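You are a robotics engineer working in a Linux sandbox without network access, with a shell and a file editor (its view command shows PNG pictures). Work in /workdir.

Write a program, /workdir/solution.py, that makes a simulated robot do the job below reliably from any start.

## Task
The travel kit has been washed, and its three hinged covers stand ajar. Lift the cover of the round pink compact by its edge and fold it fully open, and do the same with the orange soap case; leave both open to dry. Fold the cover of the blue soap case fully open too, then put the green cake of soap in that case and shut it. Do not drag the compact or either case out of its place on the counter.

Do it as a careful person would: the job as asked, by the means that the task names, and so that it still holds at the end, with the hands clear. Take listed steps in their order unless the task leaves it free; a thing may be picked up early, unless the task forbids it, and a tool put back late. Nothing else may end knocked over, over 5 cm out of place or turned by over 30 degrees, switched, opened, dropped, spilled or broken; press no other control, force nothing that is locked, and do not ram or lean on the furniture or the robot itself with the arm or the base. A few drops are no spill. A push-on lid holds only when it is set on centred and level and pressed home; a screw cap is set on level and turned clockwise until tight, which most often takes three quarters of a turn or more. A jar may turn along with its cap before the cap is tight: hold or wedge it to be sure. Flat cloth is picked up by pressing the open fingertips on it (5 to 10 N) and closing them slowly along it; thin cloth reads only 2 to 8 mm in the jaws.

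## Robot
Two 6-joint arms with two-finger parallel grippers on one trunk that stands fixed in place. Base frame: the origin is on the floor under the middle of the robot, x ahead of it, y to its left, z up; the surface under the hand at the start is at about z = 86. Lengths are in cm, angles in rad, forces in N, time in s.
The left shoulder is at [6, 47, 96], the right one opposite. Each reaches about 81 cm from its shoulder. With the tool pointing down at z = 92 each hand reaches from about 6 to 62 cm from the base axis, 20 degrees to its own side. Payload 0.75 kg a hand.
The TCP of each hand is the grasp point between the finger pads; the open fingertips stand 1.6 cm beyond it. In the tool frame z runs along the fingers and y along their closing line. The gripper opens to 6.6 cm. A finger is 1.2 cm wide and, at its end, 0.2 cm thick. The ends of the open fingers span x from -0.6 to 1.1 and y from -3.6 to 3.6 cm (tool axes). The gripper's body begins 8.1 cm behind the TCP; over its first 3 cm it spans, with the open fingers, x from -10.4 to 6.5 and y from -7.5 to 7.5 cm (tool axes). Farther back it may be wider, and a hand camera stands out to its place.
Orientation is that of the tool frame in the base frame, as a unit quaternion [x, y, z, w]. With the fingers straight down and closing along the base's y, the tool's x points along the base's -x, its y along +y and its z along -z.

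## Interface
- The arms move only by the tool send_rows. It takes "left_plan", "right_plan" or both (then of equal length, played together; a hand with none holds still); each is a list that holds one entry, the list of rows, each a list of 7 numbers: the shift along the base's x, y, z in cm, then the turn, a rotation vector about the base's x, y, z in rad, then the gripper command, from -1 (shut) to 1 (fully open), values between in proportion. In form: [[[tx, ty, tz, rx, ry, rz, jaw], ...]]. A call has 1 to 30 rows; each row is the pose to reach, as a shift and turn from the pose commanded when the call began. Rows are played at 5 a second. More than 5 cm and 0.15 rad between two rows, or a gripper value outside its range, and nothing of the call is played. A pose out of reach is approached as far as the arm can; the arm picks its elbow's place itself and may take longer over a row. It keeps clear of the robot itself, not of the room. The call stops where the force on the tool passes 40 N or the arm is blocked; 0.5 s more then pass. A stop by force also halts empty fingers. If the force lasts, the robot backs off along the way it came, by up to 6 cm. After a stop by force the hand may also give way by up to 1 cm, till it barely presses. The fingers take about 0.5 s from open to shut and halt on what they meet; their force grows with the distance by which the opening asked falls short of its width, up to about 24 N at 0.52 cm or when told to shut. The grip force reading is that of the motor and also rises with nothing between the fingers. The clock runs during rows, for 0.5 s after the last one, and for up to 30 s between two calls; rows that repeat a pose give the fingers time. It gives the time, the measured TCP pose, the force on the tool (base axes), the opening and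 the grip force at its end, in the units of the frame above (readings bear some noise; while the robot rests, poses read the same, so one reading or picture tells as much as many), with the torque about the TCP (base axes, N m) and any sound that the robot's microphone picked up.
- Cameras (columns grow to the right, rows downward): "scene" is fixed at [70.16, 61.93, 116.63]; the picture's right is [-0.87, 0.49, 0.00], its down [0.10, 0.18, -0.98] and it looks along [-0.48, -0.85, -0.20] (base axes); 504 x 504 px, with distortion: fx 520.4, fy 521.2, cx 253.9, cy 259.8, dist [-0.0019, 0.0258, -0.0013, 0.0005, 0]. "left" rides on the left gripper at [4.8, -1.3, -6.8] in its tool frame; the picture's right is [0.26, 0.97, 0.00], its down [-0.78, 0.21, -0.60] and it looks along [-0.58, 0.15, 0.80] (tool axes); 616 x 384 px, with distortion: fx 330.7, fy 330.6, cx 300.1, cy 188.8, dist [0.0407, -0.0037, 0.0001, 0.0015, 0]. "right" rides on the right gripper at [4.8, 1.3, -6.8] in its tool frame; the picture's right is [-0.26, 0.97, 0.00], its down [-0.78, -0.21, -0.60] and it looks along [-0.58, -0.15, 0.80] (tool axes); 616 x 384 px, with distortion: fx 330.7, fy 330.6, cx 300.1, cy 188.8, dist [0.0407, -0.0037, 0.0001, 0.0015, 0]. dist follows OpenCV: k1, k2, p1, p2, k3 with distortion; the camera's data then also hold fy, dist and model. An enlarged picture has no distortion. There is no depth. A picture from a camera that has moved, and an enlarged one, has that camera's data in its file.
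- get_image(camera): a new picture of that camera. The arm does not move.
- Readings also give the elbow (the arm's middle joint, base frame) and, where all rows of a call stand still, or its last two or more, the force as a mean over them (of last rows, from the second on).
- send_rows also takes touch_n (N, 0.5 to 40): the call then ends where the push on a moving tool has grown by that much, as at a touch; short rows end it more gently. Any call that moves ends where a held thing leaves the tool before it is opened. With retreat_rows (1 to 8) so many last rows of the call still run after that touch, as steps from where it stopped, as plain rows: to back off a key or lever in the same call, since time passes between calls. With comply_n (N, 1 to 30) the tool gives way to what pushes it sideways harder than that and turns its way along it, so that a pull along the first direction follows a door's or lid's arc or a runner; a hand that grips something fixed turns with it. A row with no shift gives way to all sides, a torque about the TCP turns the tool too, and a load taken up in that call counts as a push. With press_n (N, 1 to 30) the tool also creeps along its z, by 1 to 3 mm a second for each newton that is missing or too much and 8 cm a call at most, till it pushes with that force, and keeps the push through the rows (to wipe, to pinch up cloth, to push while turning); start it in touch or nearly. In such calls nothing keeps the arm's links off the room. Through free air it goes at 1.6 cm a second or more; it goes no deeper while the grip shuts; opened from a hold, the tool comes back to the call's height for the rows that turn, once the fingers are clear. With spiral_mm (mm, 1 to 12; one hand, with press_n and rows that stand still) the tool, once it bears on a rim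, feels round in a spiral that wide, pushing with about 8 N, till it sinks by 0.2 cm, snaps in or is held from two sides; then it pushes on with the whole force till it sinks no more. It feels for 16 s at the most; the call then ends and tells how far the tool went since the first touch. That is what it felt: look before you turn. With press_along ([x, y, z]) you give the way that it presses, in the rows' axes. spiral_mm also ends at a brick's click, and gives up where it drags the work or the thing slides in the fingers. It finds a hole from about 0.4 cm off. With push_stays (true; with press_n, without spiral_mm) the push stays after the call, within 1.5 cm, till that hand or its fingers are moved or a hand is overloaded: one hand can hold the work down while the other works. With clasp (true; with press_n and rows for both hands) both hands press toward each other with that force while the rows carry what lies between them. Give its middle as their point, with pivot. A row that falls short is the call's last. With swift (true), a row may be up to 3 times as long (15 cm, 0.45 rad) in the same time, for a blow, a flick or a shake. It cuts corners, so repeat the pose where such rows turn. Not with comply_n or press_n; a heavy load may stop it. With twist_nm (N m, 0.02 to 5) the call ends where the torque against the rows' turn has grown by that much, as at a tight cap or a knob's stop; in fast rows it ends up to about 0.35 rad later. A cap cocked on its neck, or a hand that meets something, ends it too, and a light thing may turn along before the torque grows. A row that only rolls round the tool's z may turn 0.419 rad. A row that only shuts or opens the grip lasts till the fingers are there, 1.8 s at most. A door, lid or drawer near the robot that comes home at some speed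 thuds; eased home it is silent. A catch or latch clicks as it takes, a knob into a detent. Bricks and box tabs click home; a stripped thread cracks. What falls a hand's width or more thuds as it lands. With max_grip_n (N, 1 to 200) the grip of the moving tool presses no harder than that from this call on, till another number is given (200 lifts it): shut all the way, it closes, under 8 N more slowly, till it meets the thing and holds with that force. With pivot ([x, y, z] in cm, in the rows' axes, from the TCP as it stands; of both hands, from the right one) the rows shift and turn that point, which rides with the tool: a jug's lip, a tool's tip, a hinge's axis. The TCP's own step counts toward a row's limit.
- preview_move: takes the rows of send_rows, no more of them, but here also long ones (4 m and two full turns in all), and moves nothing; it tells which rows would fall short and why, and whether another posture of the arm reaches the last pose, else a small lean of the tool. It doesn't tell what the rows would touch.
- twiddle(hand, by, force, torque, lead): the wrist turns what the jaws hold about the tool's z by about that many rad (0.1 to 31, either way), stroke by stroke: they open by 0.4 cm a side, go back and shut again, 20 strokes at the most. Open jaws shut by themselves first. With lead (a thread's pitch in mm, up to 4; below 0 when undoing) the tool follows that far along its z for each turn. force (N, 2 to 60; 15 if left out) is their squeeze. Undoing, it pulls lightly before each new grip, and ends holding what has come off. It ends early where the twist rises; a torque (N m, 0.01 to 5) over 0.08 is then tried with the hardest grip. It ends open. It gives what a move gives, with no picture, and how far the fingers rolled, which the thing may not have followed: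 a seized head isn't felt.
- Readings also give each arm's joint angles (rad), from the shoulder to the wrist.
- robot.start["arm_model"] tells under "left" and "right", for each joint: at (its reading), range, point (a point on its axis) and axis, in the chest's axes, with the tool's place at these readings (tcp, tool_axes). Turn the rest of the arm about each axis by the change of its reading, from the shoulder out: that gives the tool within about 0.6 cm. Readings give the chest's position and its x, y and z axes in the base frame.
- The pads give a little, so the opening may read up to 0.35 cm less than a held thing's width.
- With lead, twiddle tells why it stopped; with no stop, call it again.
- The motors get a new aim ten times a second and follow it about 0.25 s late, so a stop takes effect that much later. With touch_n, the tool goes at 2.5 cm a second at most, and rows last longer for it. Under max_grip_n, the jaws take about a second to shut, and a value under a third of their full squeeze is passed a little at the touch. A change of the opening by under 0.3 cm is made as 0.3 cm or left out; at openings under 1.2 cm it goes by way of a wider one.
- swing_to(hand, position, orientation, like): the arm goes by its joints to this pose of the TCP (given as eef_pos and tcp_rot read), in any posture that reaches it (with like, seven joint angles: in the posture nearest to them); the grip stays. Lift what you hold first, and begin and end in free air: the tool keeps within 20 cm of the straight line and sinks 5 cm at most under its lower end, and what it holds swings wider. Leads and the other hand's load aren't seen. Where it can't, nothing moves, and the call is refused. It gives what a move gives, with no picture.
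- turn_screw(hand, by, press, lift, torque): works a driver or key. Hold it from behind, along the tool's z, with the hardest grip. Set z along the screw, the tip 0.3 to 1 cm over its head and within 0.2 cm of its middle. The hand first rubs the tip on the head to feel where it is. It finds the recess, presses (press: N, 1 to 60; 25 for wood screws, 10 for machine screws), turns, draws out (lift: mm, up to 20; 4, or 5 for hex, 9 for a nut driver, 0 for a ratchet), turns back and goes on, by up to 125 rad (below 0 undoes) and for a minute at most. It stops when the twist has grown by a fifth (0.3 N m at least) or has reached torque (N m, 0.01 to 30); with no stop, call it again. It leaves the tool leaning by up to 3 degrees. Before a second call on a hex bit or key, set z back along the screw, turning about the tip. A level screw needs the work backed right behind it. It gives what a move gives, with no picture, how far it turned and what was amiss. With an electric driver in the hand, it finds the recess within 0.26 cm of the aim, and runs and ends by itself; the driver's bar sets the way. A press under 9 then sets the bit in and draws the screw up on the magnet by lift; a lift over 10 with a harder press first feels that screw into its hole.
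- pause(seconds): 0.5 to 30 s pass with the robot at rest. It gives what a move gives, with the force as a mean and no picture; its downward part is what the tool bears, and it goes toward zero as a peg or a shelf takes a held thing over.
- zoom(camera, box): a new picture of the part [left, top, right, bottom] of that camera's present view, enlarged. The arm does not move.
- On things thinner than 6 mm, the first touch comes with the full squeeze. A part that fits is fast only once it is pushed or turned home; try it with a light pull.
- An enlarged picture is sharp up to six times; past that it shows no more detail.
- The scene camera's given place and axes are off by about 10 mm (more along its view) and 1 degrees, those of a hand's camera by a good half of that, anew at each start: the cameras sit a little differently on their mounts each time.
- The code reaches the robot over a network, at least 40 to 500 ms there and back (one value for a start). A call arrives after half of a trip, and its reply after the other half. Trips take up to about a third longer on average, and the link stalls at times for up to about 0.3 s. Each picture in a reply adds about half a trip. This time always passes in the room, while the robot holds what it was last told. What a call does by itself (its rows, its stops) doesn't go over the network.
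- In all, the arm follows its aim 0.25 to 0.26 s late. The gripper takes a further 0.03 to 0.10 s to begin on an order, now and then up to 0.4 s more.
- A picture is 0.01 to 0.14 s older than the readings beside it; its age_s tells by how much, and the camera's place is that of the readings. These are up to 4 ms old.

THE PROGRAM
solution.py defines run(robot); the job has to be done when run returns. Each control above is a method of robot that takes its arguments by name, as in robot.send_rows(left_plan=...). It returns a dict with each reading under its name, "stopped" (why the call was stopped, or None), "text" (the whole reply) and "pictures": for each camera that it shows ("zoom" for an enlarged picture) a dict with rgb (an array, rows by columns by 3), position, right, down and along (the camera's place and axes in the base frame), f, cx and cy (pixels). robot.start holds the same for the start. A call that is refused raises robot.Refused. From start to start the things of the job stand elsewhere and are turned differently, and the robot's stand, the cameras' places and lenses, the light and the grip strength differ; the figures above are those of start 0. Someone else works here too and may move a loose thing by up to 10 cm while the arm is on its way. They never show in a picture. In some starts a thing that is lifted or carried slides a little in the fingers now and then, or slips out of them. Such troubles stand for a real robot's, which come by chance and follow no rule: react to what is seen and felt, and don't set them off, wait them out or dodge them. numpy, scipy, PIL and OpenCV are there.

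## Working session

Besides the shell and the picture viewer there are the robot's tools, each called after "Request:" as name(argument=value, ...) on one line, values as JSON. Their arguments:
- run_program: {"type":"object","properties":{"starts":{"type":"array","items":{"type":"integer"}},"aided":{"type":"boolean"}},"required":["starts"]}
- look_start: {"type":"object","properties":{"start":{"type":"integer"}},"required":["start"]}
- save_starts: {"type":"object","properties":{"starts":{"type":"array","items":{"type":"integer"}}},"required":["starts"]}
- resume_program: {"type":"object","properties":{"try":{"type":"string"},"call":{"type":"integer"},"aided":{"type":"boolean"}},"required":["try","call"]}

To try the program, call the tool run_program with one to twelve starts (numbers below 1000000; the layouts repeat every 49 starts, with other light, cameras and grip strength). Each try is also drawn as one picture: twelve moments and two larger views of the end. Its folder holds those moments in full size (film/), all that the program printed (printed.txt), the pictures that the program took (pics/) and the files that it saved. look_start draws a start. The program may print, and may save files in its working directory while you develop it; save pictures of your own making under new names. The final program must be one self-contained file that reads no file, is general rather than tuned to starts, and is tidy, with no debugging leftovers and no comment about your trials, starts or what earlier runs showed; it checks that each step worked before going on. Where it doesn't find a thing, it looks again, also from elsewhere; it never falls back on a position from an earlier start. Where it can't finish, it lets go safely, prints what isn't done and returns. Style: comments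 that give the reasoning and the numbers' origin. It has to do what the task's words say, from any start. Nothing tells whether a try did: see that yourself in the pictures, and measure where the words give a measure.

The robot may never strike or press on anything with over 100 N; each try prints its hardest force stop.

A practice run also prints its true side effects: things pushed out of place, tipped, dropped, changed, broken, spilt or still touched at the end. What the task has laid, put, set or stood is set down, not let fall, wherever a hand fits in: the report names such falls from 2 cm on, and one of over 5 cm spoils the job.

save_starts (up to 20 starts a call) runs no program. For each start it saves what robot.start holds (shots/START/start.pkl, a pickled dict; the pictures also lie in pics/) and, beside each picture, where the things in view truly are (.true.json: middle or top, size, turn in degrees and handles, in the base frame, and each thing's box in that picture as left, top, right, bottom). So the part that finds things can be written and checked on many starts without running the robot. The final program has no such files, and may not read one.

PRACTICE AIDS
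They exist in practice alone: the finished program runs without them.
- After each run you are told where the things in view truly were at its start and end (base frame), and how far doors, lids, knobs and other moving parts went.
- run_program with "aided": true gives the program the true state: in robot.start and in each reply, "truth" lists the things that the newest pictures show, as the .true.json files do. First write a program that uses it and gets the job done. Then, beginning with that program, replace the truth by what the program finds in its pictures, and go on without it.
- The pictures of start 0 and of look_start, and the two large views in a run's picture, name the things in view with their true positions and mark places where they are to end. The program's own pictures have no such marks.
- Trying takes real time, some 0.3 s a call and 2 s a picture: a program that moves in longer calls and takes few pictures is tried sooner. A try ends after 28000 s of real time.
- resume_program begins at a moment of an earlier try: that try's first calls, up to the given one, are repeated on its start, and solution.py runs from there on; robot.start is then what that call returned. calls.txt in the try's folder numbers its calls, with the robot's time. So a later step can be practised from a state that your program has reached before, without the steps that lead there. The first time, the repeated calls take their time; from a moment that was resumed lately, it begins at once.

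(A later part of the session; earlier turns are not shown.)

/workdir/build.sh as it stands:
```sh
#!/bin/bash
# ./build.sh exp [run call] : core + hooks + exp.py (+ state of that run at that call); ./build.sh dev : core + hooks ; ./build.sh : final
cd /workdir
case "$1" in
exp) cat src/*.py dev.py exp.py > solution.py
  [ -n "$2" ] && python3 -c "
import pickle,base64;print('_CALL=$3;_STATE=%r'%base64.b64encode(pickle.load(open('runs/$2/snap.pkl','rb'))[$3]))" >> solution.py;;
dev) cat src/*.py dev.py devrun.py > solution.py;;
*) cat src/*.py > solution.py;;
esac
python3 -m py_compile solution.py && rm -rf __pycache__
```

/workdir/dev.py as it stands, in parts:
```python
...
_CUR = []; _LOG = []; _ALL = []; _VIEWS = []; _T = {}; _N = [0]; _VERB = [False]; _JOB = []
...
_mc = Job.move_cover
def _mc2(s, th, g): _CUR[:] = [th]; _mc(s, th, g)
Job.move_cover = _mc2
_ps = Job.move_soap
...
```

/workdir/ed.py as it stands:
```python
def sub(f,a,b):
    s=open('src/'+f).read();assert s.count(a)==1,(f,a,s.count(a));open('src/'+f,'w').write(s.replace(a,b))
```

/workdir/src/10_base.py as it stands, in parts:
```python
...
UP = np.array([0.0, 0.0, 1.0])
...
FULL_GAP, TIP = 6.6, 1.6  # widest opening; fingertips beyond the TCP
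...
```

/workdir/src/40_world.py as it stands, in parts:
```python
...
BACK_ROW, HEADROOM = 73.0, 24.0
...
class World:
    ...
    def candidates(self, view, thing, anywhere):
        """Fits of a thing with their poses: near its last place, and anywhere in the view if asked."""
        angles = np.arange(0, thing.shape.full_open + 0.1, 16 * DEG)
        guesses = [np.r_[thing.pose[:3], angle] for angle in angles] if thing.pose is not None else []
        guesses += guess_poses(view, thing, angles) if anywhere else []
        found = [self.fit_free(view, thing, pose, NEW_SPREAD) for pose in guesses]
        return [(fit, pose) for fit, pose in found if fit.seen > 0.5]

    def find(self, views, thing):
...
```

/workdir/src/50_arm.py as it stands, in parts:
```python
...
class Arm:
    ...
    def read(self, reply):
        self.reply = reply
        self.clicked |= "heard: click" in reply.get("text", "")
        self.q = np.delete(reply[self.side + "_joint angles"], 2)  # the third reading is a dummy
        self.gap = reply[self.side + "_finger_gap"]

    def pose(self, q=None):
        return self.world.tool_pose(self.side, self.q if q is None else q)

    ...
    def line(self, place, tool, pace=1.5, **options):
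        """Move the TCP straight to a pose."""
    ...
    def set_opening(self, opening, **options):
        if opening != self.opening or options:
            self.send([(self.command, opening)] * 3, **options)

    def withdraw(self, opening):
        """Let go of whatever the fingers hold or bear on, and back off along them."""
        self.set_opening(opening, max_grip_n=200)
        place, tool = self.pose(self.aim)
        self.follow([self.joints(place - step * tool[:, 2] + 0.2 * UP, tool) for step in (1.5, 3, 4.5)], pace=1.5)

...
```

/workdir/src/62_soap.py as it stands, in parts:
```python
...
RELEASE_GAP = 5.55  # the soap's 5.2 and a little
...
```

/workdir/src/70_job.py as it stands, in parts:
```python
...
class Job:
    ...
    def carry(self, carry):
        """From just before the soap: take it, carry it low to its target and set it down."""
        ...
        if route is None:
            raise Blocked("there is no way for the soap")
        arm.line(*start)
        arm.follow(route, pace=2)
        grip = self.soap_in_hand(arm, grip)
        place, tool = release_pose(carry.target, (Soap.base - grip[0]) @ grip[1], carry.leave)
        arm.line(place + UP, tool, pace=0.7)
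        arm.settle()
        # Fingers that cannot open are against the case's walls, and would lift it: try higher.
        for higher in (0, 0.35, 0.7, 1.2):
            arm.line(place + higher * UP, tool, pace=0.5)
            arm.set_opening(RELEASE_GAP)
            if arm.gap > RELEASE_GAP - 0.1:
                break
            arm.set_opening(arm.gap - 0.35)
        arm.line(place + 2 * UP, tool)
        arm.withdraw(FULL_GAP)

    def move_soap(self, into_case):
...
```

```bash
cd /workdir; grep -l '^carry' runs/*/dev.log; for f in $(grep -l '^carry' runs/02[89]*/dev.log runs/030*/dev.log); do echo $f; grep -B4 -A2 '^carry' $f | cut -c1-170; done; grep -h 'in hand' runs/02[89]*/dev.log runs/030*/dev.log | cut -c1-100
```

```text
runs/023_start8/dev.log
runs/023_start9/dev.log
runs/028_start7/dev.log
runs/028_start7/dev.log
#148 e[ 1  0 -1] gap 6.5/6.6 F[-12  18   4] g0 37.7 -11.8 87.3 -90 0 0 | 58.4 1.7 87.6 -56 0 130 |
#150 e[-2  0 -2] gap 5.1/0.0 F[  0   0 -10] g13 37.6 -11.7 91.4 -90 1 0 | 58.4 1.7 87.6 -56 0 130 |
  #151 STOP stopped in row 14 (left hand): the held thing left the tool; the commanded pose is now the measured one
#151 e[0 0 0] gap 1.6/0.0 F[-4  4 -2] g0 45 -4 87.3 -78 0 0 | 58.4 1.7 87.6 -56 0 130 |
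carry stopped in row 14 (left hand): the held thing left the tool; the commanded pose is now the measured one
#153 e[0 1 5] gap 6.6/6.6 F[ 15 -16  -2] g0 45 -4 87.3 -78 0 0 | 58.4 1.7 87.6 -56 0 130 |
#155 e[-1  2 -4] gap 6.6/6.6 F[ 12 -10  -2] g0 45 -4 87.3 -78 0 0 | 58.4 1.7 87.6 -56 0 130 |
 #146 in hand 33 q 0.76 seen 0.84 [-0.05 -0.07 -0.39] [1.73 0.76 2.06]
 #155 in hand 34 q 0.74 seen 0.59 [ 0.1   0.   -0.15] [-0.51 -2.96 -1.47]
 #124 in hand 26 q 0.71 seen 0.70 [0.19 0.09 0.05] [-0.64  1.9  -1.43]
 #129 in hand 25 q 0.88 seen 0.75 [-0.07 -0.07 -0.09] [ 0.7  -0.05 -0.34]
 #174 in hand 37 q 0.69 seen 0.86 [ 0.12 -0.02 -0.05] [-0.53  1.16 -2.22]
 #166 in hand 35 q 0.62 seen 0.86 [ 0.42 -0.08  0.25] [-1.48  4.43 -1.04]
 #190 in hand 40 q 0.80 seen 0.84 [ 0.04 -0.05  0.12] [-1.56  4.41 -2.09]
 #137 in hand 26 q 0.75 seen 0.86 [ 0.27 -0.01  0.01] [-0.17  3.05  0.97]
 #93 in hand 19 q 0.81 seen 0.61 [0.01 0.07 0.15] [-0.34 -2.69  0.66]
 #166 in hand 32 q 0.87 seen 0.65 [-0.29  0.01  0.06] [-0.85 -1.14  0.24]
 #134 in hand 26 q 0.68 seen 0.69 [-0.03  0.14 -0.16] [-0.75  0.16 -1.24]
 #133 in hand 26 q 0.56 seen 0.84 [-0.12 -0.   -0.11] [-1.04  1.06 -0.15]
 #165 in hand 31 q 0.88 seen 0.85 [-0.01  0.05  0.15] [-0.42  0.45  0.98]
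 #199 in hand 41 q 0.74 seen 0.63 [-0.19  0.05 -0.21] [-0.69 -0.62 -3.13]
 #156 in hand 34 q 0.70 seen 0.84 [ 0.01  0.   -0.18] [0.34 1.04 1.41]
 #144 in hand 26 q 0.76 seen 0.85 [ 0.07 -0.04 -0.18] [-0.54  0.47 -1.03]
 #151 in hand 31 q 0.92 seen 0.72 [-0.17  0.05  0.16] [-0.77  1.06 -0.27]
 #180 in hand 38 q 0.69 seen 0.77 [-0.38 -0.05  0.26] [ 0.86 -3.34  2.05]
```

```bash
cd /workdir; cat > /tmp/e.py <<'E'
from ed import sub
sub('70_job.py', '''        # Fingers that cannot open are against the case's walls, and would lift it: try higher.
        for higher in (0, 0.35, 0.7, 1.2):
            arm.line(place + higher * UP, tool, pace=0.5)
            arm.set_opening(RELEASE_GAP)
            if arm.gap > RELEASE_GAP - 0.1:
                break
            arm.set_opening(arm.gap - 0.35)
        arm.line(place + 2 * UP, tool)
        arm.withdraw(FULL_GAP)
''', '''        if carry.target.shape is Case:
            self.let_into_case(arm, place, tool)
        else:
            arm.line(place, tool, pace=0.5)
        arm.withdraw(FULL_GAP)

    def let_into_case(self, arm, place, tool):
        """Let the soap go as low in the case as the fingers can open. Fingers that bear on the walls
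        would lift the case, so they close a little again before they rise."""
        for higher in (0, 0.35, 0.7, 1.2):
            arm.line(place + higher * UP, tool, pace=0.5)
            arm.set_opening(RELEASE_GAP)
            let_go = arm.gap > RELEASE_GAP - 0.1
            arm.set_opening(arm.gap - 0.4)
            if let_go:
                arm.line(place + (higher + 2) * UP, tool)
                arm.set_opening(FULL_GAP)
                if arm.gap > FULL_GAP - 0.2:
                    return
''')
sub('40_world.py', '''        return [(fit, pose) for fit, pose in found if fit.seen > 0.5]
''', '''        return [(fit, pose) for fit, pose in found if fit.seen > 0.5 and pose[0] < BACK_ROW - 7]
''')
E
python3 /tmp/e.py; python3 - <<'E'
s=open('/workdir/dev.py').read()
s=s.replace("def _mc2(s, th, g): _CUR[:] = [th]; _mc(s, th, g)","def _mc2(s, th, g):\n    _CUR[:] = [th]; _mc(s, th, g); _CUR[:] = []")
open('/workdir/dev.py','w').write(s)
E
./build.sh dev
```

```text
(no output)
```

Request:
run_program(starts=[78,77,87,89,91,96,62,63,64,65,67,68], aided=true)

```text
start 78: the program ran to its end; ended at 636 s after 349 calls; force stops 0; side effects: none; picture: runs/031_start78/film.png
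truly, at the start (base frame, cm): compact lid middle [50.5, -20.0, 90.0], turned to 50.0 degrees (shut 0.0, open 125.0); soap case lid middle [50.9, 5.3, 91.5], turned to 29.8 degrees (shut 0.0, open 130.0); soap case lid middle [39.7, 13.0, 91.5], turned to 29.8 degrees (shut 0.0, open 130.0); cake of soap middle [36.8, -11.1, 87.3], turned -128.0 degrees; soap case middle [50.6, 4.6, 87.6], turned -21.0 degrees; soap case middle [39.0, 13.0, 87.6], turned -90.0 degrees; folded glasses middle [55.9, -67.0, 88.1], turned -85.0 degrees; silver bangle middle [56.9, -83.0, 86.6], turned 0.0 degrees; press stud middle [51.6, 21.5, 86.7], turned -96.0 degrees; press stud middle [51.5, 24.2, 86.7], turned -100.0 degrees; press stud middle [54.1, 21.6, 86.7], turned -91.0 degrees; press stud middle [51.8, 26.8, 86.7], turned -88.0 degrees; stud tray middle [53.9, 23.0, 86.7], turned -90.0 degrees; press stud middle [54.1, 24.4, 86.7], turned -100.0 degrees; press stud middle [54.2, 26.9, 86.7], turned -99.0 degrees; measuring jug middle [58.8, -45.0, 93.2], turned -60.0 degrees
truly, at the end (base frame, cm): compact lid middle [54.6, -19.7, 89.8], turned to 125.0 degrees (shut 0.0, open 125.0); soap case lid middle [52.4, 10.5, 91.6], turned to 130.0 degrees (shut 0.0, open 130.0); soap case lid middle [42.5, 13.1, 92.5], turned to 101.6 degrees (shut 0.0, open 130.0); cake of soap middle [37.6, -8.0, 87.3], turned -91.0 degrees; soap case middle [49.8, 5.0, 87.6], turned -25.0 degrees; measuring jug middle [58.8, -45.0, 93.2], turned -60.0 degrees; folded glasses middle [55.9, -67.0, 88.1], turned -85.0 degrees; press stud middle [51.5, 24.2, 86.7], turned -100.0 degrees; powder compact middle [48.9, -20.1, 86.5], turned -86.0 degrees; soap case middle [37.9, 13.4, 87.6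], turned -94.0 degrees; press stud middle [54.1, 24.4, 86.7], turned -100.0 degrees
truly, parts that move: compact lid turns from 0 (shut) to 125 (open) degrees: 50 at the start, 49.9 to 125 on the way, 125 at the end; soap case lid turns from 0 (shut) to 130 (open) degrees: 29.8 at the start, 29.8 to 29.8 on the way, 29.8 at the end; soap case lid turns from 0 (shut) to 130 (open) degrees: 29.8 at the start, 29.8 to 29.8 on the way, 29.8 at the end; cleaner start button slides from 0 (shut) to 3 (open) mm: -0 at the start, -0 to -0 on the way, -0 at the end; press lever turns from 0 (shut) to 38 (open) degrees: -0 at the start, -0 to -0 on the way, -0 at the end; platform top drawer slides from 0 (shut) to 346 (open) mm: 0 at the start, 0 to 0 on the way, 0 at the end; peg jaw turns from 0 (shut) to 22 (open) degrees: -0 at the start, -0 to -0 on the way, -0 at the end; peg jaw turns from 0 (shut) to 22 (open) degrees: -0 at the start, -0 to -0 on the way, -0 at the end
Stopped: the soap does not get into the case. Not done: putting the soap in, shutting the blue case, checking the open covers.

start 77: the program ran to its end; ended at 439 s after 222 calls; force stops 0; side effects: none; picture: runs/031_start77/film.png
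truly, at the start (base frame, cm): compact lid middle [51.5, -15.1, 90.0], turned to 50.0 degrees (shut 0.0, open 125.0); soap case lid middle [53.3, 2.6, 91.5], turned to 29.8 degrees (shut 0.0, open 130.0); soap case lid middle [40.7, 17.9, 91.5], turned to 29.8 degrees (shut 0.0, open 130.0); cake of soap middle [40.7, 1.0, 87.3], turned -115.0 degrees; soap case middle [54.0, 2.6, 87.6], turned 93.0 degrees; soap case middle [40.0, 17.9, 87.6], turned -90.0 degrees; folded glasses middle [56.9, -62.1, 88.1], turned -85.0 degrees; silver bangle middle [57.9, -78.1, 86.6], turned 0.0 degrees; press stud middle [56.6, 16.5, 86.7], turned -96.0 degrees; press stud middle [56.5, 19.2, 86.7], turned -100.0 degrees; press stud middle [56.8, 21.8, 86.7], turned -88.0 degrees; press stud middle [59.1, 16.6, 86.7], turned -91.0 degrees; stud tray middle [58.9, 18.0, 86.7], turned -90.0 degrees; press stud middle [59.1, 19.4, 86.7], turned -100.0 degrees; press stud middle [59.2, 21.9, 86.7], turned -99.0 degrees; powder compact middle [50.0, -15.1, 86.5], turned -90.0 degrees
truly, at the end (base frame, cm): compact lid middle [54.5, -14.4, 89.8], turned to 124.3 degrees (shut 0.0, open 125.0); soap case lid middle [53.5, 2.0, 89.8], turned to -0.0 degrees (shut 0.0, open 130.0); soap case lid middle [45.8, 18.1, 91.6], turned to 130.0 degrees (shut 0.0, open 130.0); cake of soap middle [53.8, 2.4, 87.7], turned 92.0 degrees; soap case middle [53.5, 2.0, 87.6], turned 94.0 degrees; thread spool middle [55.9, 39.0, 88.6], turned 0.0 degrees; measuring jug middle [59.9, -40.2, 93.2], turned -60.0 degrees; soap case middle [39.8, 18.1, 87.6], turned -90.0 degrees; folded glasses middle [56.9, -62.1, 88.1], turned -85.0 degrees; tailor chalk middle [54.9, 30.9, 86.3], turned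 20.0 degrees
truly, parts that move: compact lid turns from 0 (shut) to 125 (open) degrees: 50 at the start, 49.9 to 125 on the way, 124.3 at the end; soap case lid turns from 0 (shut) to 130 (open) degrees: 29.8 at the start, 29.8 to 64.9 on the way, 64.9 at the end; soap case lid turns from 0 (shut) to 130 (open) degrees: 29.8 at the start, 29.8 to 29.8 on the way, 29.8 at the end; platform top drawer slides from 0 (shut) to 346 (open) mm: 0 at the start, 0 to 0 on the way, 0 at the end; platform third drawer slides from 0 (shut) to 346 (open) mm: 0 at the start, 0 to 0 on the way, 0 at the end; soap case lid turns from 0 (shut) to 130 (open) degrees: 29.8 at the start, 29.8 to 29.8 on the way, 29.8 at the end; soap case lid turns from 0 (shut) to 130 (open) degrees: 29.8 at the start, 29.8 to 29.8 on the way, 29.8 at the end; soap case lid turns from 0 (shut) to 130 (open) degrees: 48.7 at the start, 48.7 to 59.9 on the way, 59.9 at the end

start 87: the program ran to its end; ended at 418 s after 205 calls; force stops 0; side effects: none; picture: runs/031_start87/film.png
truly, at the start (base frame, cm): compact lid middle [46.5, -13.4, 90.0], turned to 50.0 degrees (shut 0.0, open 125.0); soap case lid middle [45.7, 1.2, 91.5], turned to 29.8 degrees (shut 0.0, open 130.0); soap case lid middle [35.7, 19.6, 91.5], turned to 29.8 degrees (shut 0.0, open 130.0); cake of soap middle [23.4, -7.5, 87.3], turned 50.0 degrees; soap case middle [46.4, 0.9, 87.6], turned 68.0 degrees; soap case middle [35.0, 19.6, 87.6], turned -90.0 degrees; folded glasses middle [51.9, -60.4, 88.1], turned -85.0 degrees; silver bangle middle [52.9, -76.4, 86.6], turned 0.0 degrees; press stud middle [51.6, 21.5, 86.7], turned -96.0 degrees; press stud middle [51.5, 24.2, 86.7],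 turned -100.0 degrees; powder compact middle [45.0, -13.4, 86.5], turned -90.0 degrees; press stud middle [54.1, 21.6, 86.7], turned -91.0 degrees; press stud middle [51.8, 26.8, 86.7], turned -88.0 degrees; stud tray middle [53.9, 23.0, 86.7], turned -90.0 degrees; press stud middle [54.1, 24.4, 86.7], turned -100.0 degrees; press stud middle [54.2, 26.9, 86.7], turned -99.0 degrees
truly, at the end (base frame, cm): compact lid middle [50.5, -13.1, 89.8], turned to 125.0 degrees (shut 0.0, open 125.0); soap case lid middle [45.8, 1.3, 89.8], turned to -0.0 degrees (shut 0.0, open 130.0); soap case lid middle [41.1, 19.8, 91.6], turned to 130.0 degrees (shut 0.0, open 130.0); cake of soap middle [45.8, 1.5, 87.7], turned 69.0 degrees; soap case middle [45.7, 1.4, 87.6], turned 70.0 degrees; measuring jug middle [54.9, -38.5, 93.2], turned -60.0 degrees; folded glasses middle [51.9, -60.4, 88.1], turned -85.0 degrees; soap case middle [35.0, 19.7, 87.6], turned -89.0 degrees; press stud middle [51.8, 26.8, 86.7], turned -88.0 degrees; press stud middle [51.5, 24.2, 86.7], turned -100.0 degrees
truly, parts that move: compact lid turns from 0 (shut) to 125 (open) degrees: 50 at the start, 49.9 to 125 on the way, 125 at the end; soap case lid turns from 0 (shut) to 130 (open) degrees: 29.8 at the start, 29.8 to 29.8 on the way, 29.8 at the end; soap case lid turns from 0 (shut) to 130 (open) degrees: 29.8 at the start, 29.8 to 29.8 on the way, 29.8 at the end; cleaner start button slides from 0 (shut) to 3 (open) mm: -0 at the start, -0 to -0 on the way, -0 at the end; platform top drawer slides from 0 (shut) to 346 (open) mm: 0 at the start, 0 to 0 on the way, 0 at the end; peg jaw turns from 0 (shut) to 22 (open) degrees: -0 at the start, -0 to -0 on the way, -0 at the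 end; soap case lid turns from 0 (shut) to 130 (open) degrees: 29.8 at the start, 29.8 to 71.8 on the way, 71.8 at the end; soap case lid turns from 0 (shut) to 130 (open) degrees: 48.7 at the start, 48.7 to 59.6 on the way, 59.5 at the end

start 89: the program ran to its end; ended at 433 s after 196 calls; force stops 0; side effects: none; picture: runs/031_start89/film.png
truly, at the start (base frame, cm): compact lid middle [50.1, -15.0, 90.0], turned to 50.0 degrees (shut 0.0, open 125.0); soap case lid middle [53.9, 3.6, 91.5], turned to 29.8 degrees (shut 0.0, open 130.0); soap case lid middle [39.3, 18.0, 91.5], turned to 29.8 degrees (shut 0.0, open 130.0); cake of soap middle [33.5, -11.1, 87.3], turned -152.0 degrees; soap case middle [54.4, 3.1, 87.6], turned 42.0 degrees; soap case middle [38.6, 18.0, 87.6], turned -90.0 degrees; folded glasses middle [55.5, -62.0, 88.1], turned -85.0 degrees; silver bangle middle [56.5, -78.0, 86.6], turned 0.0 degrees; press stud middle [51.6, 26.5, 86.7], turned -96.0 degrees; press stud middle [51.5, 29.2, 86.7], turned -100.0 degrees; press stud middle [54.1, 26.6, 86.7], turned -91.0 degrees; stud tray middle [53.9, 28.0, 86.7], turned -90.0 degrees; press stud middle [51.8, 31.8, 86.7], turned -88.0 degrees; press stud middle [54.1, 29.4, 86.7], turned -100.0 degrees; press stud middle [54.2, 31.9, 86.7], turned -99.0 degrees; cleaner start button middle [67.3, -85.0, 88.6], slid to -0.0 (shut 0.0, open 0.3)
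truly, at the end (base frame, cm): compact lid middle [54.3, -14.6, 89.8], turned to 125.0 degrees (shut 0.0, open 125.0); soap case lid middle [53.3, 3.6, 89.8], turned to -0.0 degrees (shut 0.0, open 130.0); soap case lid middle [44.5, 18.0, 91.6], turned to 130.0 degrees (shut 0.0, open 130.0); cake of soap middle [53.1, 3.4, 87.7], turned -152.0 degrees; soap case middle [53.3, 3.6, 87.6], turned 30.0 degrees; measuring jug middle [58.5, -40.0, 93.2], turned -60.0 degrees; press stud middle [51.8, 31.8, 86.7], turned -88.0 degrees; folded glasses middle [55.5, -62.0, 88.1], turned -85.0 degrees; press stud middle [51.5, 29.2, 86.7], turned -100.0 degrees; soap case middle [38.5, 18.0, 87.6], turned -90.0 degrees; press stud middle [51.6, 26.5, 86.7], turned -96.0 degrees; press stud middle [54.1, 29.4, 86.7], turned -100.0 degrees; stud tray middle [53.9, 28.0, 86.7], turned -90.0 degrees; press stud middle [54.1, 26.6, 86.7], turned -91.0 degrees
truly, parts that move: compact lid turns from 0 (shut) to 125 (open) degrees: 50 at the start, 49.9 to 125 on the way, 125 at the end; soap case lid turns from 0 (shut) to 130 (open) degrees: 29.8 at the start, 29.8 to 29.8 on the way, 29.8 at the end; soap case lid turns from 0 (shut) to 130 (open) degrees: 29.8 at the start, 29.8 to 29.8 on the way, 29.8 at the end; cleaner start button slides from 0 (shut) to 3 (open) mm: -0 at the start, -0 to -0 on the way, -0 at the end; platform top drawer slides from 0 (shut) to 346 (open) mm: 0 at the start, 0 to 0 on the way, 0 at the end; soap case lid turns from 0 (shut) to 130 (open) degrees: 29.8 at the start, 29.8 to 60.2 on the way, 60.2 at the end; soap case lid turns from 0 (shut) to 130 (open) degrees: 29.8 at the start, 29.8 to 29.8 on the way, 29.8 at the end; soap case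 lid turns from 0 (shut) to 130 (open) degrees: 50.1 at the start, 50.1 to 50.1 on the way, 50.1 at the end

start 91: the program ran to its end; ended at 452 s after 218 calls; force stops 0; side effects: soap case tipped; soap case was pushed out of place; picture: runs/031_start91/film.png
truly, at the start (base frame, cm): compact lid middle [46.5, -23.4, 90.0], turned to 50.0 degrees (shut 0.0, open 125.0); soap case lid middle [53.0, -3.7, 91.5], turned to 29.8 degrees (shut 0.0, open 130.0); soap case lid middle [35.7, 9.6, 91.5], turned to 29.8 degrees (shut 0.0, open 130.0); cake of soap middle [37.2, -4.8, 87.3], turned -139.0 degrees; soap case middle [53.1, -3.0, 87.6], turned 175.0 degrees; soap case middle [35.0, 9.6, 87.6], turned -90.0 degrees; powder compact middle [45.0, -23.4, 86.5], turned -90.0 degrees; press stud middle [51.6, 11.5, 86.7], turned -96.0 degrees; press stud middle [51.5, 14.2, 86.7], turned -100.0 degrees; press stud middle [51.8, 16.8, 86.7], turned -88.0 degrees; press stud middle [54.1, 11.6, 86.7], turned -91.0 degrees; stud tray middle [53.9, 13.0, 86.7], turned -90.0 degrees; press stud middle [54.1, 14.4, 86.7], turned -100.0 degrees; press stud middle [54.2, 16.9, 86.7], turned -99.0 degrees; tailor chalk middle [49.9, 25.9, 86.3], turned 20.0 degrees; measuring jug middle [54.9, -48.5, 93.2], turned -60.0 degrees
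truly, at the end (base frame, cm): compact lid middle [50.7, -22.9, 89.8], turned to 124.9 degrees (shut 0.0, open 125.0); soap case lid middle [52.6, -3.7, 89.8], turned to -0.0 degrees (shut 0.0, open 130.0); soap case lid middle [43.9, 9.3, 86.9], turned to 129.7 degrees (shut 0.0, open 130.0); cake of soap middle [53.0, -3.5, 87.7], turned 175.0 degrees; soap case middle [52.6, -3.7, 87.6], turned 176.0 degrees; measuring jug middle [54.9, -48.5, 93.2], turned -60.0 degrees; thimble middle [48.9, 40.0, 87.1], turned 0.0 degrees; thread spool middle [50.9, 34.0, 88.6], turned 0.0 degrees; leather tab middle [51.9, 50.0, 86.2], turned -86.0 degrees; powder compact middle [45.0, -23.2, 86.5], turned -87.0 degrees; tailor chalk middle [49.9, 25.9, 86.3], turned 20.0 degrees; folded glasses middle [51.9, -70.4, 88.1], turned -85.0 degrees; thread spool middle [58.9, 35.0, 88.6], turned 0.0 degrees; leather tab middle [58.9, 51.0, 86.2], turned -86.0 degrees
truly, parts that move: compact lid turns from 0 (shut) to 125 (open) degrees: 50 at the start, 49.9 to 125 on the way, 124.9 at the end; soap case lid turns from 0 (shut) to 130 (open) degrees: 29.8 at the start, 29.8 to 29.8 on the way, 29.8 at the end; soap case lid turns from 0 (shut) to 130 (open) degrees: 29.8 at the start, 29.8 to 130 on the way, 130 at the end; press lever turns from 0 (shut) to 38 (open) degrees: -0 at the start, -0 to -0 on the way, -0 at the end; platform top drawer slides from 0 (shut) to 346 (open) mm: 0 at the start, 0 to 0 on the way, 0 at the end; peg jaw turns from 0 (shut) to 22 (open) degrees: -0 at the start, -0 to -0 on the way, -0 at the end; peg jaw turns from 0 (shut) to 22 (open) degrees: -0 at the start, -0 to -0 on the way, -0 at the end; soap case lid turns from 0 (shut) to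 130 (open) degrees: 29.8 at the start, 29.8 to 29.8 on the way, 29.8 at the end
Stopped: the orange case is nowhere to be seen. Not done: checking the open covers.

start 96: the program ran to its end; ended at 387 s after 195 calls; force stops 0; side effects: none; picture: runs/031_start96/film.png
truly, at the start (base frame, cm): compact lid middle [51.5, -13.4, 90.0], turned to 50.0 degrees (shut 0.0, open 125.0); soap case lid middle [53.9, 6.7, 91.5], turned to 29.8 degrees (shut 0.0, open 130.0); soap case lid middle [40.7, 19.6, 91.5], turned to 29.8 degrees (shut 0.0, open 130.0); cake of soap middle [40.7, -11.1, 87.3], turned 129.0 degrees; soap case middle [54.0, 7.4, 87.6], turned 170.0 degrees; soap case middle [40.0, 19.6, 87.6], turned -90.0 degrees; press stud middle [56.5, 24.2, 86.7], turned -100.0 degrees; press stud middle [56.6, 21.5, 86.7], turned -96.0 degrees; folded glasses middle [56.9, -60.4, 88.1], turned -85.0 degrees; press stud middle [56.8, 26.8, 86.7], turned -88.0 degrees; tailor chalk middle [54.9, 35.9, 86.3], turned 20.0 degrees; silver bangle middle [57.9, -76.4, 86.6], turned 0.0 degrees; press stud middle [59.1, 24.4, 86.7], turned -100.0 degrees; stud tray middle [58.9, 23.0, 86.7], turned -90.0 degrees; press stud middle [59.1, 21.6, 86.7], turned -91.0 degrees; press stud middle [59.2, 26.9, 86.7], turned -99.0 degrees
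truly, at the end (base frame, cm): compact lid middle [55.6, -13.1, 89.8], turned to 124.9 degrees (shut 0.0, open 125.0); soap case lid middle [53.1, 7.1, 89.8], turned to -0.0 degrees (shut 0.0, open 130.0); soap case lid middle [45.6, 20.0, 91.6], turned to 130.0 degrees (shut 0.0, open 130.0); cake of soap middle [52.9, 7.1, 87.7], turned 175.0 degrees; soap case middle [53.1, 7.0, 87.6], turned 174.0 degrees; thimble middle [53.9, 50.0, 87.1], turned 0.0 degrees; thread spool middle [55.9, 44.0, 88.6], turned 0.0 degrees; measuring jug middle [59.9, -38.5, 93.2], turned -60.0 degrees; soap case middle [39.6, 19.9, 87.6], turned -89.0 degrees; tailor chalk middle [54.9, 35.9, 86.3], turned 20.0 degrees; folded glasses middle [56.9, -60.4, 88.1], turned -85.0 degrees; leather tab middle [56.9, 60.0, 86.2], turned -86.0 degrees; thread spool middle [63.9, 45.0, 88.6], turned 0.0 degrees
truly, parts that move: compact lid turns from 0 (shut) to 125 (open) degrees: 50 at the start, 49.9 to 125 on the way, 124.9 at the end; soap case lid turns from 0 (shut) to 130 (open) degrees: 29.8 at the start, 29.8 to 60.2 on the way, 60.2 at the end; soap case lid turns from 0 (shut) to 130 (open) degrees: 29.8 at the start, 29.8 to 29.8 on the way, 29.8 at the end; press lever turns from 0 (shut) to 38 (open) degrees: -0 at the start, -0 to -0 on the way, -0 at the end; platform top drawer slides from 0 (shut) to 346 (open) mm: 0 at the start, 0 to 0 on the way, 0 at the end; peg jaw turns from 0 (shut) to 22 (open) degrees: -0 at the start, -0 to -0 on the way, -0 at the end; peg jaw turns from 0 (shut) to 22 (open) degrees: -0 at the start, -0 to -0 on the way, -0 at the end; peg jaw turns from 0 (shut) to 22 (open) degrees: -0 at the start, -0 to -0 on the way, -0 at the end

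start 62: the program ran to its end; ended at 497 s after 214 calls; force stops 0; side effects: none; picture: runs/031_start62/film.png
truly, at the start (base frame, cm): compact lid middle [46.5, -16.6, 90.0], turned to 50.0 degrees (shut 0.0, open 125.0); soap case lid middle [53.4, 1.9, 91.5], turned to 29.8 degrees (shut 0.0, open 130.0); soap case lid middle [35.7, 16.4, 91.5], turned to 29.8 degrees (shut 0.0, open 130.0); cake of soap middle [29.3, -0.8, 87.3], turned -38.0 degrees; soap case middle [52.9, 2.4, 87.6], turned -135.0 degrees; folded glasses middle [51.9, -63.6, 88.1], turned -85.0 degrees; soap case middle [35.0, 16.4, 87.6], turned -90.0 degrees; silver bangle middle [52.9, -79.6, 86.6], turned 0.0 degrees; press stud middle [51.6, 21.5, 86.7], turned -96.0 degrees; press stud middle [51.5, 24.2, 86.7], turned -100.0 degrees; press stud middle [54.1, 21.6, 86.7], turned -91.0 degrees; press stud middle [51.8, 26.8, 86.7], turned -88.0 degrees; stud tray middle [53.9, 23.0, 86.7], turned -90.0 degrees; press stud middle [54.1, 24.4, 86.7], turned -100.0 degrees; measuring jug middle [54.9, -41.6, 93.2], turned -60.0 degrees; press stud middle [54.2, 26.9, 86.7], turned -99.0 degrees
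truly, at the end (base frame, cm): compact lid middle [50.7, -16.3, 89.8], turned to 125.0 degrees (shut 0.0, open 125.0); soap case lid middle [52.9, 1.7, 89.8], turned to -0.0 degrees (shut 0.0, open 130.0); soap case lid middle [41.0, 16.4, 91.6], turned to 130.0 degrees (shut 0.0, open 130.0); cake of soap middle [53.1, 1.5, 87.7], turned 49.0 degrees; soap case middle [52.9, 1.7, 87.6], turned -131.0 degrees; measuring jug middle [54.9, -41.6, 93.2], turned -60.0 degrees; folded glasses middle [51.9, -63.6, 88.1], turned -85.0 degrees; soap case middle [35.0, 16.4, 87.6], turned -90.0 degrees; press stud middle [51.8, 26.8, 86.7], turned -88.0 degrees; press stud middle [51.5, 24.2, 86.7], turned -100.0 degrees; press stud middle [54.2, 26.9, 86.7], turned -99.0 degrees
truly, parts that move: compact lid turns from 0 (shut) to 125 (open) degrees: 50 at the start, 49.9 to 125 on the way, 125 at the end; soap case lid turns from 0 (shut) to 130 (open) degrees: 29.8 at the start, 29.8 to 29.8 on the way, 29.8 at the end; soap case lid turns from 0 (shut) to 130 (open) degrees: 29.8 at the start, 29.8 to 130 on the way, 130 at the end; cleaner start button slides from 0 (shut) to 3 (open) mm: -0 at the start, -0 to -0 on the way, -0 at the end; platform top drawer slides from 0 (shut) to 346 (open) mm: 0 at the start, 0 to 0 on the way, 0 at the end; peg jaw turns from 0 (shut) to 22 (open) degrees: -0 at the start, -0 to -0 on the way, -0 at the end; soap case lid turns from 0 (shut) to 130 (open) degrees: 29.8 at the start, 29.8 to 57.1 on the way, 57.1 at the end; soap case lid turns from 0 (shut) to 130 (open) degrees: 29.8 at the start, 29.8 to 29.8 on the way, 29.8 at the end

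start 63: the program ran to its end; ended at 414 s after 197 calls; force stops 0; side effects: none; picture: runs/031_start63/film.png
truly, at the start (base frame, cm): compact lid middle [35.3, -20.0, 90.0], turned to 50.0 degrees (shut 0.0, open 125.0); soap case lid middle [41.4, -7.3, 91.5], turned to 29.8 degrees (shut 0.0, open 130.0); soap case lid middle [24.5, 13.0, 91.5], turned to 29.8 degrees (shut 0.0, open 130.0); cake of soap middle [26.2, -14.0, 87.3], turned -90.0 degrees; soap case middle [42.1, -7.1, 87.6], turned 104.0 degrees; soap case middle [23.8, 13.0, 87.6], turned -90.0 degrees; powder compact middle [33.8, -20.0, 86.5], turned -90.0 degrees; dosing cup middle [53.7, -29.0, 89.0], turned 0.0 degrees; press stud middle [51.6, 21.5, 86.7], turned -96.0 degrees; measuring jug middle [43.7, -45.0, 93.2], turned -60.0 degrees; press stud middle [51.5, 24.2, 86.7], turned -100.0 degrees; press stud middle [54.1, 21.6, 86.7], turned -91.0 degrees; stud tray middle [53.9, 23.0, 86.7], turned -90.0 degrees; press stud middle [51.8, 26.8, 86.7], turned -88.0 degrees; press stud middle [54.1, 24.4, 86.7], turned -100.0 degrees; press stud middle [54.2, 26.9, 86.7], turned -99.0 degrees
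truly, at the end (base frame, cm): compact lid middle [39.5, -20.1, 89.8], turned to 125.0 degrees (shut 0.0, open 125.0); soap case lid middle [41.9, -6.2, 89.8], turned to -0.0 degrees (shut 0.0, open 130.0); soap case lid middle [29.6, 12.9, 91.6], turned to 130.0 degrees (shut 0.0, open 130.0); cake of soap middle [41.9, -6.4, 87.7], turned -74.0 degrees; soap case middle [41.8, -6.2, 87.6], turned 106.0 degrees; measuring jug middle [43.7, -45.0, 93.2], turned -60.0 degrees; thimble middle [48.9, 50.0, 87.1], turned 0.0 degrees; thread spool middle [50.9, 44.0, 88.6], turned 0.0 degrees; folded glasses middle [40.7, -67.0, 88.1], turned -85.0 degrees; tailor chalk middle [49.9, 35.9, 86.3], turned 20.0 degrees; leather tab middle [51.9, 60.0, 86.2], turned -86.0 degrees; powder compact middle [33.7, -20.0, 86.5], turned -90.0 degrees; thread spool middle [58.9, 45.0, 88.6], turned 0.0 degrees; dosing cup middle [53.7, -29.0, 89.0], turned 0.0 degrees; press stud middle [51.8, 26.8, 86.7], turned -88.0 degrees; press stud middle [51.5, 24.2, 86.7], turned -100.0 degrees
truly, parts that move: compact lid turns from 0 (shut) to 125 (open) degrees: 50 at the start, 49.9 to 125 on the way, 125 at the end; soap case lid turns from 0 (shut) to 130 (open) degrees: 29.8 at the start, 29.8 to 29.8 on the way, 29.8 at the end; soap case lid turns from 0 (shut) to 130 (open) degrees: 29.8 at the start, 29.8 to 130 on the way, 130 at the end; soap case lid turns from 0 (shut) to 130 (open) degrees: 49.6 at the start, 49.6 to 65.3 on the way, 65.3 at the end; soap case lid turns from 0 (shut) to 130 (open) degrees: 96.1 at the start, 96.1 to 96.1 on the way, 96.1 at the end; soap case lid turns from 0 (shut) to 130 (open) degrees: 119.2 at the start, 119.2 to 130 on the way, 130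 at the end; soap case lid turns from 0 (shut) to 130 (open) degrees: 130 at the start, 130 to 130 on the way, 130 at the end; soap case lid turns from 0 (shut) to 130 (open) degrees: 130 at the start, 130 to 130 on the way, 130 at the end

start 64: the program ran to its end; ended at 377 s after 190 calls; force stops 0; side effects: none; picture: runs/031_start64/film.png
truly, at the start (base frame, cm): compact lid middle [46.5, -4.0, 90.0], turned to 50.0 degrees (shut 0.0, open 125.0); soap case lid middle [56.2, 14.3, 91.5], turned to 29.8 degrees (shut 0.0, open 130.0); soap case lid middle [35.7, 29.0, 91.5], turned to 29.8 degrees (shut 0.0, open 130.0); cake of soap middle [33.2, 7.8, 87.3], turned 67.0 degrees; soap case middle [56.8, 14.6, 87.6], turned 113.0 degrees; soap case middle [35.0, 29.0, 87.6], turned -90.0 degrees; silver bangle middle [52.9, -67.0, 86.6], turned 0.0 degrees; folded glasses middle [51.9, -51.0, 88.1], turned -85.0 degrees; tailor chalk middle [49.9, 40.9, 86.3], turned 20.0 degrees; press stud middle [51.8, 31.8, 86.7], turned -88.0 degrees; press stud middle [51.5, 29.2, 86.7], turned -100.0 degrees; press stud middle [51.6, 26.5, 86.7], turned -96.0 degrees; press stud middle [54.2, 31.9, 86.7], turned -99.0 degrees; thread spool middle [50.9, 49.0, 88.6], turned 0.0 degrees; press stud middle [54.1, 29.4, 86.7], turned -100.0 degrees; stud tray middle [53.9, 28.0, 86.7], turned -90.0 degrees
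truly, at the end (base frame, cm): compact lid middle [50.9, -3.5, 89.8], turned to 125.0 degrees (shut 0.0, open 125.0); soap case lid middle [55.8, 15.0, 89.8], turned to -0.0 degrees (shut 0.0, open 130.0); soap case lid middle [41.1, 28.8, 91.6], turned to 130.0 degrees (shut 0.0, open 130.0); cake of soap middle [55.7, 15.0, 87.7], turned 115.0 degrees; soap case middle [55.7, 15.0, 87.6], turned 116.0 degrees; soap case middle [35.1, 28.8, 87.6], turned -91.0 degrees; thread spool middle [50.9, 49.0, 88.6], turned 0.0 degrees; folded glasses middle [51.9, -51.0, 88.1], turned -85.0 degrees; tailor chalk middle [49.9, 40.9, 86.3], turned 20.0 degrees; press stud middle [51.8, 31.8, 86.7], turned -88.0 degrees; measuring jug middle [54.9, -29.0, 93.2], turned -60.0 degrees; press stud middle [51.5, 29.2, 86.7], turned -100.0 degrees; press stud middle [54.2, 31.9, 86.7], turned -99.0 degrees; press stud middle [51.6, 26.5, 86.7], turned -96.0 degrees; bobbin middle [58.9, 43.0, 86.6], turned 0.0 degrees; press stud middle [54.1, 29.4, 86.7], turned -100.0 degrees
truly, parts that move: compact lid turns from 0 (shut) to 125 (open) degrees: 50 at the start, 49.9 to 125 on the way, 125 at the end; soap case lid turns from 0 (shut) to 130 (open) degrees: 29.8 at the start, 29.8 to 29.8 on the way, 29.8 at the end; soap case lid turns from 0 (shut) to 130 (open) degrees: 29.8 at the start, 29.8 to 29.8 on the way, 29.8 at the end; cleaner start button slides from 0 (shut) to 3 (open) mm: -0 at the start, -0 to -0 on the way, -0 at the end; dispenser lever turns from 0 (shut) to 25 (open) degrees: -0 at the start, -0 to -0 on the way, -0 at the end; press lever turns from 0 (shut) to 38 (open) degrees: -0 at the start, -0 to -0 on the way, -0 at the end; platform top drawer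 slides from 0 (shut) to 346 (open) mm: 0 at the start, 0 to 0 on the way, 0 at the end; peg jaw turns from 0 (shut) to 22 (open) degrees: -0 at the start, -0 to -0 on the way, -0 at the end

start 65: the program ran to its end; ended at 384 s after 197 calls; force stops 0; side effects: none; picture: runs/031_start65/film.png
truly, at the start (base frame, cm): compact lid middle [37.6, -20.0, 90.0], turned to 50.0 degrees (shut 0.0, open 125.0); soap case lid middle [39.4, -0.1, 91.5], turned to 29.8 degrees (shut 0.0, open 130.0); soap case lid middle [26.8, 13.0, 91.5], turned to 29.8 degrees (shut 0.0, open 130.0); cake of soap middle [24.5, -9.9, 87.3], turned -34.0 degrees; soap case middle [39.0, 0.5, 87.6], turned -143.0 degrees; soap case middle [26.1, 13.0, 87.6], turned -90.0 degrees; powder compact middle [36.1, -20.0, 86.5], turned -90.0 degrees; press stud middle [51.6, 21.5, 86.7], turned -96.0 degrees; press stud middle [51.5, 24.2, 86.7], turned -100.0 degrees; press stud middle [54.1, 21.6, 86.7], turned -91.0 degrees; press stud middle [51.8, 26.8, 86.7], turned -88.0 degrees; stud tray middle [53.9, 23.0, 86.7], turned -90.0 degrees; press stud middle [54.1, 24.4, 86.7], turned -100.0 degrees; press stud middle [54.2, 26.9, 86.7], turned -99.0 degrees; dosing cup middle [56.0, -29.0, 89.0], turned 0.0 degrees; measuring jug middle [46.0, -45.0, 93.2], turned -60.0 degrees
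truly, at the end (base frame, cm): compact lid middle [41.7, -19.8, 89.8], turned to 125.0 degrees (shut 0.0, open 125.0); soap case lid middle [38.6, -0.2, 89.8], turned to -0.0 degrees (shut 0.0, open 130.0); soap case lid middle [32.2, 12.8, 91.6], turned to 130.0 degrees (shut 0.0, open 130.0); cake of soap middle [38.8, -0.3, 87.7], turned -139.0 degrees; soap case middle [38.7, -0.2, 87.6], turned -137.0 degrees; measuring jug middle [46.0, -45.0, 93.2], turned -60.0 degrees; thread spool middle [50.9, 44.0, 88.6], turned 0.0 degrees; folded glasses middle [43.0, -67.0, 88.1], turned -85.0 degrees; tailor chalk middle [49.9, 35.9, 86.3], turned 20.0 degrees; powder compact middle [36.0, -20.0, 86.5], turned -88.0 degrees; press stud middle [51.8, 26.8, 86.7], turned -88.0 degrees; dosing cup middle [56.0, -29.0, 89.0], turned 0.0 degrees; press stud middle [51.5, 24.2, 86.7], turned -100.0 degrees; press stud middle [54.2, 26.9, 86.7], turned -99.0 degrees; soap case middle [26.2, 12.9, 87.6], turned -90.0 degrees; press stud middle [54.1, 24.4, 86.7], turned -100.0 degrees
truly, parts that move: compact lid turns from 0 (shut) to 125 (open) degrees: 50 at the start, 49.9 to 125 on the way, 125 at the end; soap case lid turns from 0 (shut) to 130 (open) degrees: 29.8 at the start, 29.8 to 29.8 on the way, 29.8 at the end; soap case lid turns from 0 (shut) to 130 (open) degrees: 29.8 at the start, 29.8 to 29.8 on the way, 29.8 at the end; soap case lid turns from 0 (shut) to 130 (open) degrees: 29.8 at the start, 29.8 to 29.8 on the way, 29.8 at the end; soap case lid turns from 0 (shut) to 130 (open) degrees: 29.8 at the start, 29.8 to 29.8 on the way, 29.8 at the end; soap case lid turns from 0 (shut) to 130 (open) degrees: 49.6 at the start, 49.6 to 130 on the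 way, 130 at the end; soap case lid turns from 0 (shut) to 130 (open) degrees: 60.4 at the start, 60.4 to 60.4 on the way, 60.4 at the end; soap case lid turns from 0 (shut) to 130 (open) degrees: 85.6 at the start, 85.6 to 85.6 on the way, 85.6 at the end

start 67: the program ran to its end; ended at 396 s after 200 calls; force stops 0; side effects: none; picture: runs/031_start67/film.png
truly, at the start (base frame, cm): compact lid middle [54.1, 0.0, 90.0], turned to 50.0 degrees (shut 0.0, open 125.0); soap case lid middle [58.4, 12.6, 91.5], turned to 29.8 degrees (shut 0.0, open 130.0); soap case lid middle [43.3, 33.0, 91.5], turned to 29.8 degrees (shut 0.0, open 130.0); cake of soap middle [37.7, 3.3, 87.3], turned 65.0 degrees; soap case middle [58.9, 13.1, 87.6], turned 138.0 degrees; soap case middle [42.6, 33.0, 87.6], turned -90.0 degrees; silver bangle middle [60.5, -63.0, 86.6], turned 0.0 degrees; press stud middle [51.6, 41.5, 86.7], turned -96.0 degrees; folded glasses middle [59.5, -47.0, 88.1], turned -85.0 degrees; soaking bowl middle [56.9, -85.0, 90.0], turned -90.0 degrees; press stud middle [51.5, 44.2, 86.7], turned -100.0 degrees; press lever middle [67.7, 34.0, 114.3], turned to -0.0 degrees (shut 0.0, open 38.0); press stud middle [54.1, 41.6, 86.7], turned -91.0 degrees; stud tray middle [53.9, 43.0, 86.7], turned -90.0 degrees; press stud middle [51.8, 46.8, 86.7], turned -88.0 degrees; press stud middle [54.1, 44.4, 86.7], turned -100.0 degrees
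truly, at the end (base frame, cm): compact lid middle [58.3, 0.3, 89.8], turned to 125.0 degrees (shut 0.0, open 125.0); soap case lid middle [58.0, 13.3, 89.8], turned to -0.0 degrees (shut 0.0, open 130.0); soap case lid middle [48.6, 33.0, 91.6], turned to 130.0 degrees (shut 0.0, open 130.0); cake of soap middle [58.0, 13.5, 87.7], turned 146.0 degrees; soap case middle [58.0, 13.3, 87.6], turned 145.0 degrees; soap case middle [42.6, 33.1, 87.6], turned -90.0 degrees; press stud middle [51.8, 46.8, 86.7], turned -88.0 degrees; tailor chalk middle [49.9, 55.9, 86.3], turned 20.0 degrees; press stud middle [51.6, 41.5, 86.7], turned -96.0 degrees; press stud middle [54.2, 46.9, 86.7], turned -99.0 degrees; stud tray middle [53.9, 43.0, 86.7], turned -90.0 degrees; press stud middle [54.1, 41.6, 86.7], turned -91.0 degrees; folded glasses middle [59.5, -47.0, 88.1], turned -85.0 degrees; press lever middle [67.7, 34.0, 114.3], turned to -0.0 degrees (shut 0.0, open 38.0); bobbin middle [58.9, 58.0, 86.6], turned 0.0 degrees
truly, parts that move: compact lid turns from 0 (shut) to 125 (open) degrees: 50 at the start, 49.9 to 125 on the way, 125 at the end; soap case lid turns from 0 (shut) to 130 (open) degrees: 29.8 at the start, 29.8 to 29.8 on the way, 29.8 at the end; soap case lid turns from 0 (shut) to 130 (open) degrees: 29.8 at the start, 29.8 to 130 on the way, 130 at the end; press lever turns from 0 (shut) to 38 (open) degrees: -0 at the start, -0 to -0 on the way, -0 at the end; cleaner start button slides from 0 (shut) to 3 (open) mm: -0 at the start, -0 to -0 on the way, -0 at the end; peg jaw turns from 0 (shut) to 22 (open) degrees: -0 at the start, -0 to -0 on the way, -0 at the end; peg jaw turns from 0 (shut) to 22 (open) degrees: -0 at the start,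 -0 to -0 on the way, -0 at the end; peg jaw turns from 0 (shut) to 22 (open) degrees: -0 at the start, -0 to -0 on the way, -0 at the end

start 68: the program ran to its end; ended at 431 s after 196 calls; force stops 0; side effects: none; picture: runs/031_start68/film.png
truly, at the start (base frame, cm): compact lid middle [46.5, -14.2, 90.0], turned to 50.0 degrees (shut 0.0, open 125.0); soap case lid middle [48.9, 6.6, 91.5], turned to 29.8 degrees (shut 0.0, open 130.0); soap case lid middle [35.7, 18.8, 91.5], turned to 29.8 degrees (shut 0.0, open 130.0); cake of soap middle [24.4, -3.7, 87.3], turned -24.0 degrees; soap case middle [48.5, 6.0, 87.6], turned -38.0 degrees; soap case middle [35.0, 18.8, 87.6], turned -90.0 degrees; powder compact middle [45.0, -14.2, 86.5], turned -90.0 degrees; press stud middle [51.6, 21.5, 86.7], turned -96.0 degrees; press stud middle [51.5, 24.2, 86.7], turned -100.0 degrees; press stud middle [51.8, 26.8, 86.7], turned -88.0 degrees; press stud middle [54.1, 21.6, 86.7], turned -91.0 degrees; stud tray middle [53.9, 23.0, 86.7], turned -90.0 degrees; press stud middle [54.1, 24.4, 86.7], turned -100.0 degrees; press stud middle [54.2, 26.9, 86.7], turned -99.0 degrees; tailor chalk middle [49.9, 35.9, 86.3], turned 20.0 degrees; bobbin middle [58.9, 38.0, 86.6], turned 0.0 degrees
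truly, at the end (base frame, cm): compact lid middle [50.7, -13.9, 89.8], turned to 125.0 degrees (shut 0.0, open 125.0); soap case lid middle [48.4, 6.2, 89.8], turned to 0.0 degrees (shut 0.0, open 130.0); soap case lid middle [40.8, 18.7, 91.6], turned to 130.0 degrees (shut 0.0, open 130.0); cake of soap middle [48.6, 6.4, 87.7], turned -40.0 degrees; soap case middle [48.4, 6.2, 87.6], turned -40.0 degrees; thread spool middle [50.9, 44.0, 88.6], turned 0.0 degrees; measuring jug middle [54.9, -39.3, 93.2], turned -60.0 degrees; tailor chalk middle [49.9, 35.9, 86.3], turned 20.0 degrees; folded glasses middle [51.9, -61.2, 88.1], turned -85.0 degrees; soap case middle [34.8, 18.8, 87.6], turned -90.0 degrees; press stud middle [51.8, 26.8, 86.7], turned -88.0 degrees; bobbin middle [58.9, 38.0, 86.6], turned 0.0 degrees; press stud middle [51.5, 24.2, 86.7], turned -100.0 degrees; press stud middle [54.2, 26.9, 86.7], turned -99.0 degrees; press stud middle [54.1, 24.4, 86.7], turned -100.0 degrees; press stud middle [51.6, 21.5, 86.7], turned -96.0 degrees
truly, parts that move: compact lid turns from 0 (shut) to 125 (open) degrees: 50 at the start, 49.9 to 125 on the way, 125 at the end; soap case lid turns from 0 (shut) to 130 (open) degrees: 29.8 at the start, 29.8 to 65.6 on the way, 65.6 at the end; soap case lid turns from 0 (shut) to 130 (open) degrees: 29.8 at the start, 29.8 to 29.8 on the way, 29.8 at the end; peg jaw turns from 0 (shut) to 22 (open) degrees: -0 at the start, -0 to -0 on the way, -0 at the end; peg jaw turns from 0 (shut) to 22 (open) degrees: -0 at the start, -0 to -0 on the way, -0 at the end; soap case lid turns from 0 (shut) to 130 (open) degrees: 52.1 at the start, 52.1 to 58.7 on the way, 58.7 at the end; soap case lid turns from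 0 (shut) to 130 (open) degrees: 62.8 at the start, 62.8 to 62.8 on the way, 62.8 at the end; soap case lid turns from 0 (shut) to 130 (open) degrees: 62.8 at the start, 62.8 to 62.8 on the way, 62.8 at the end
```

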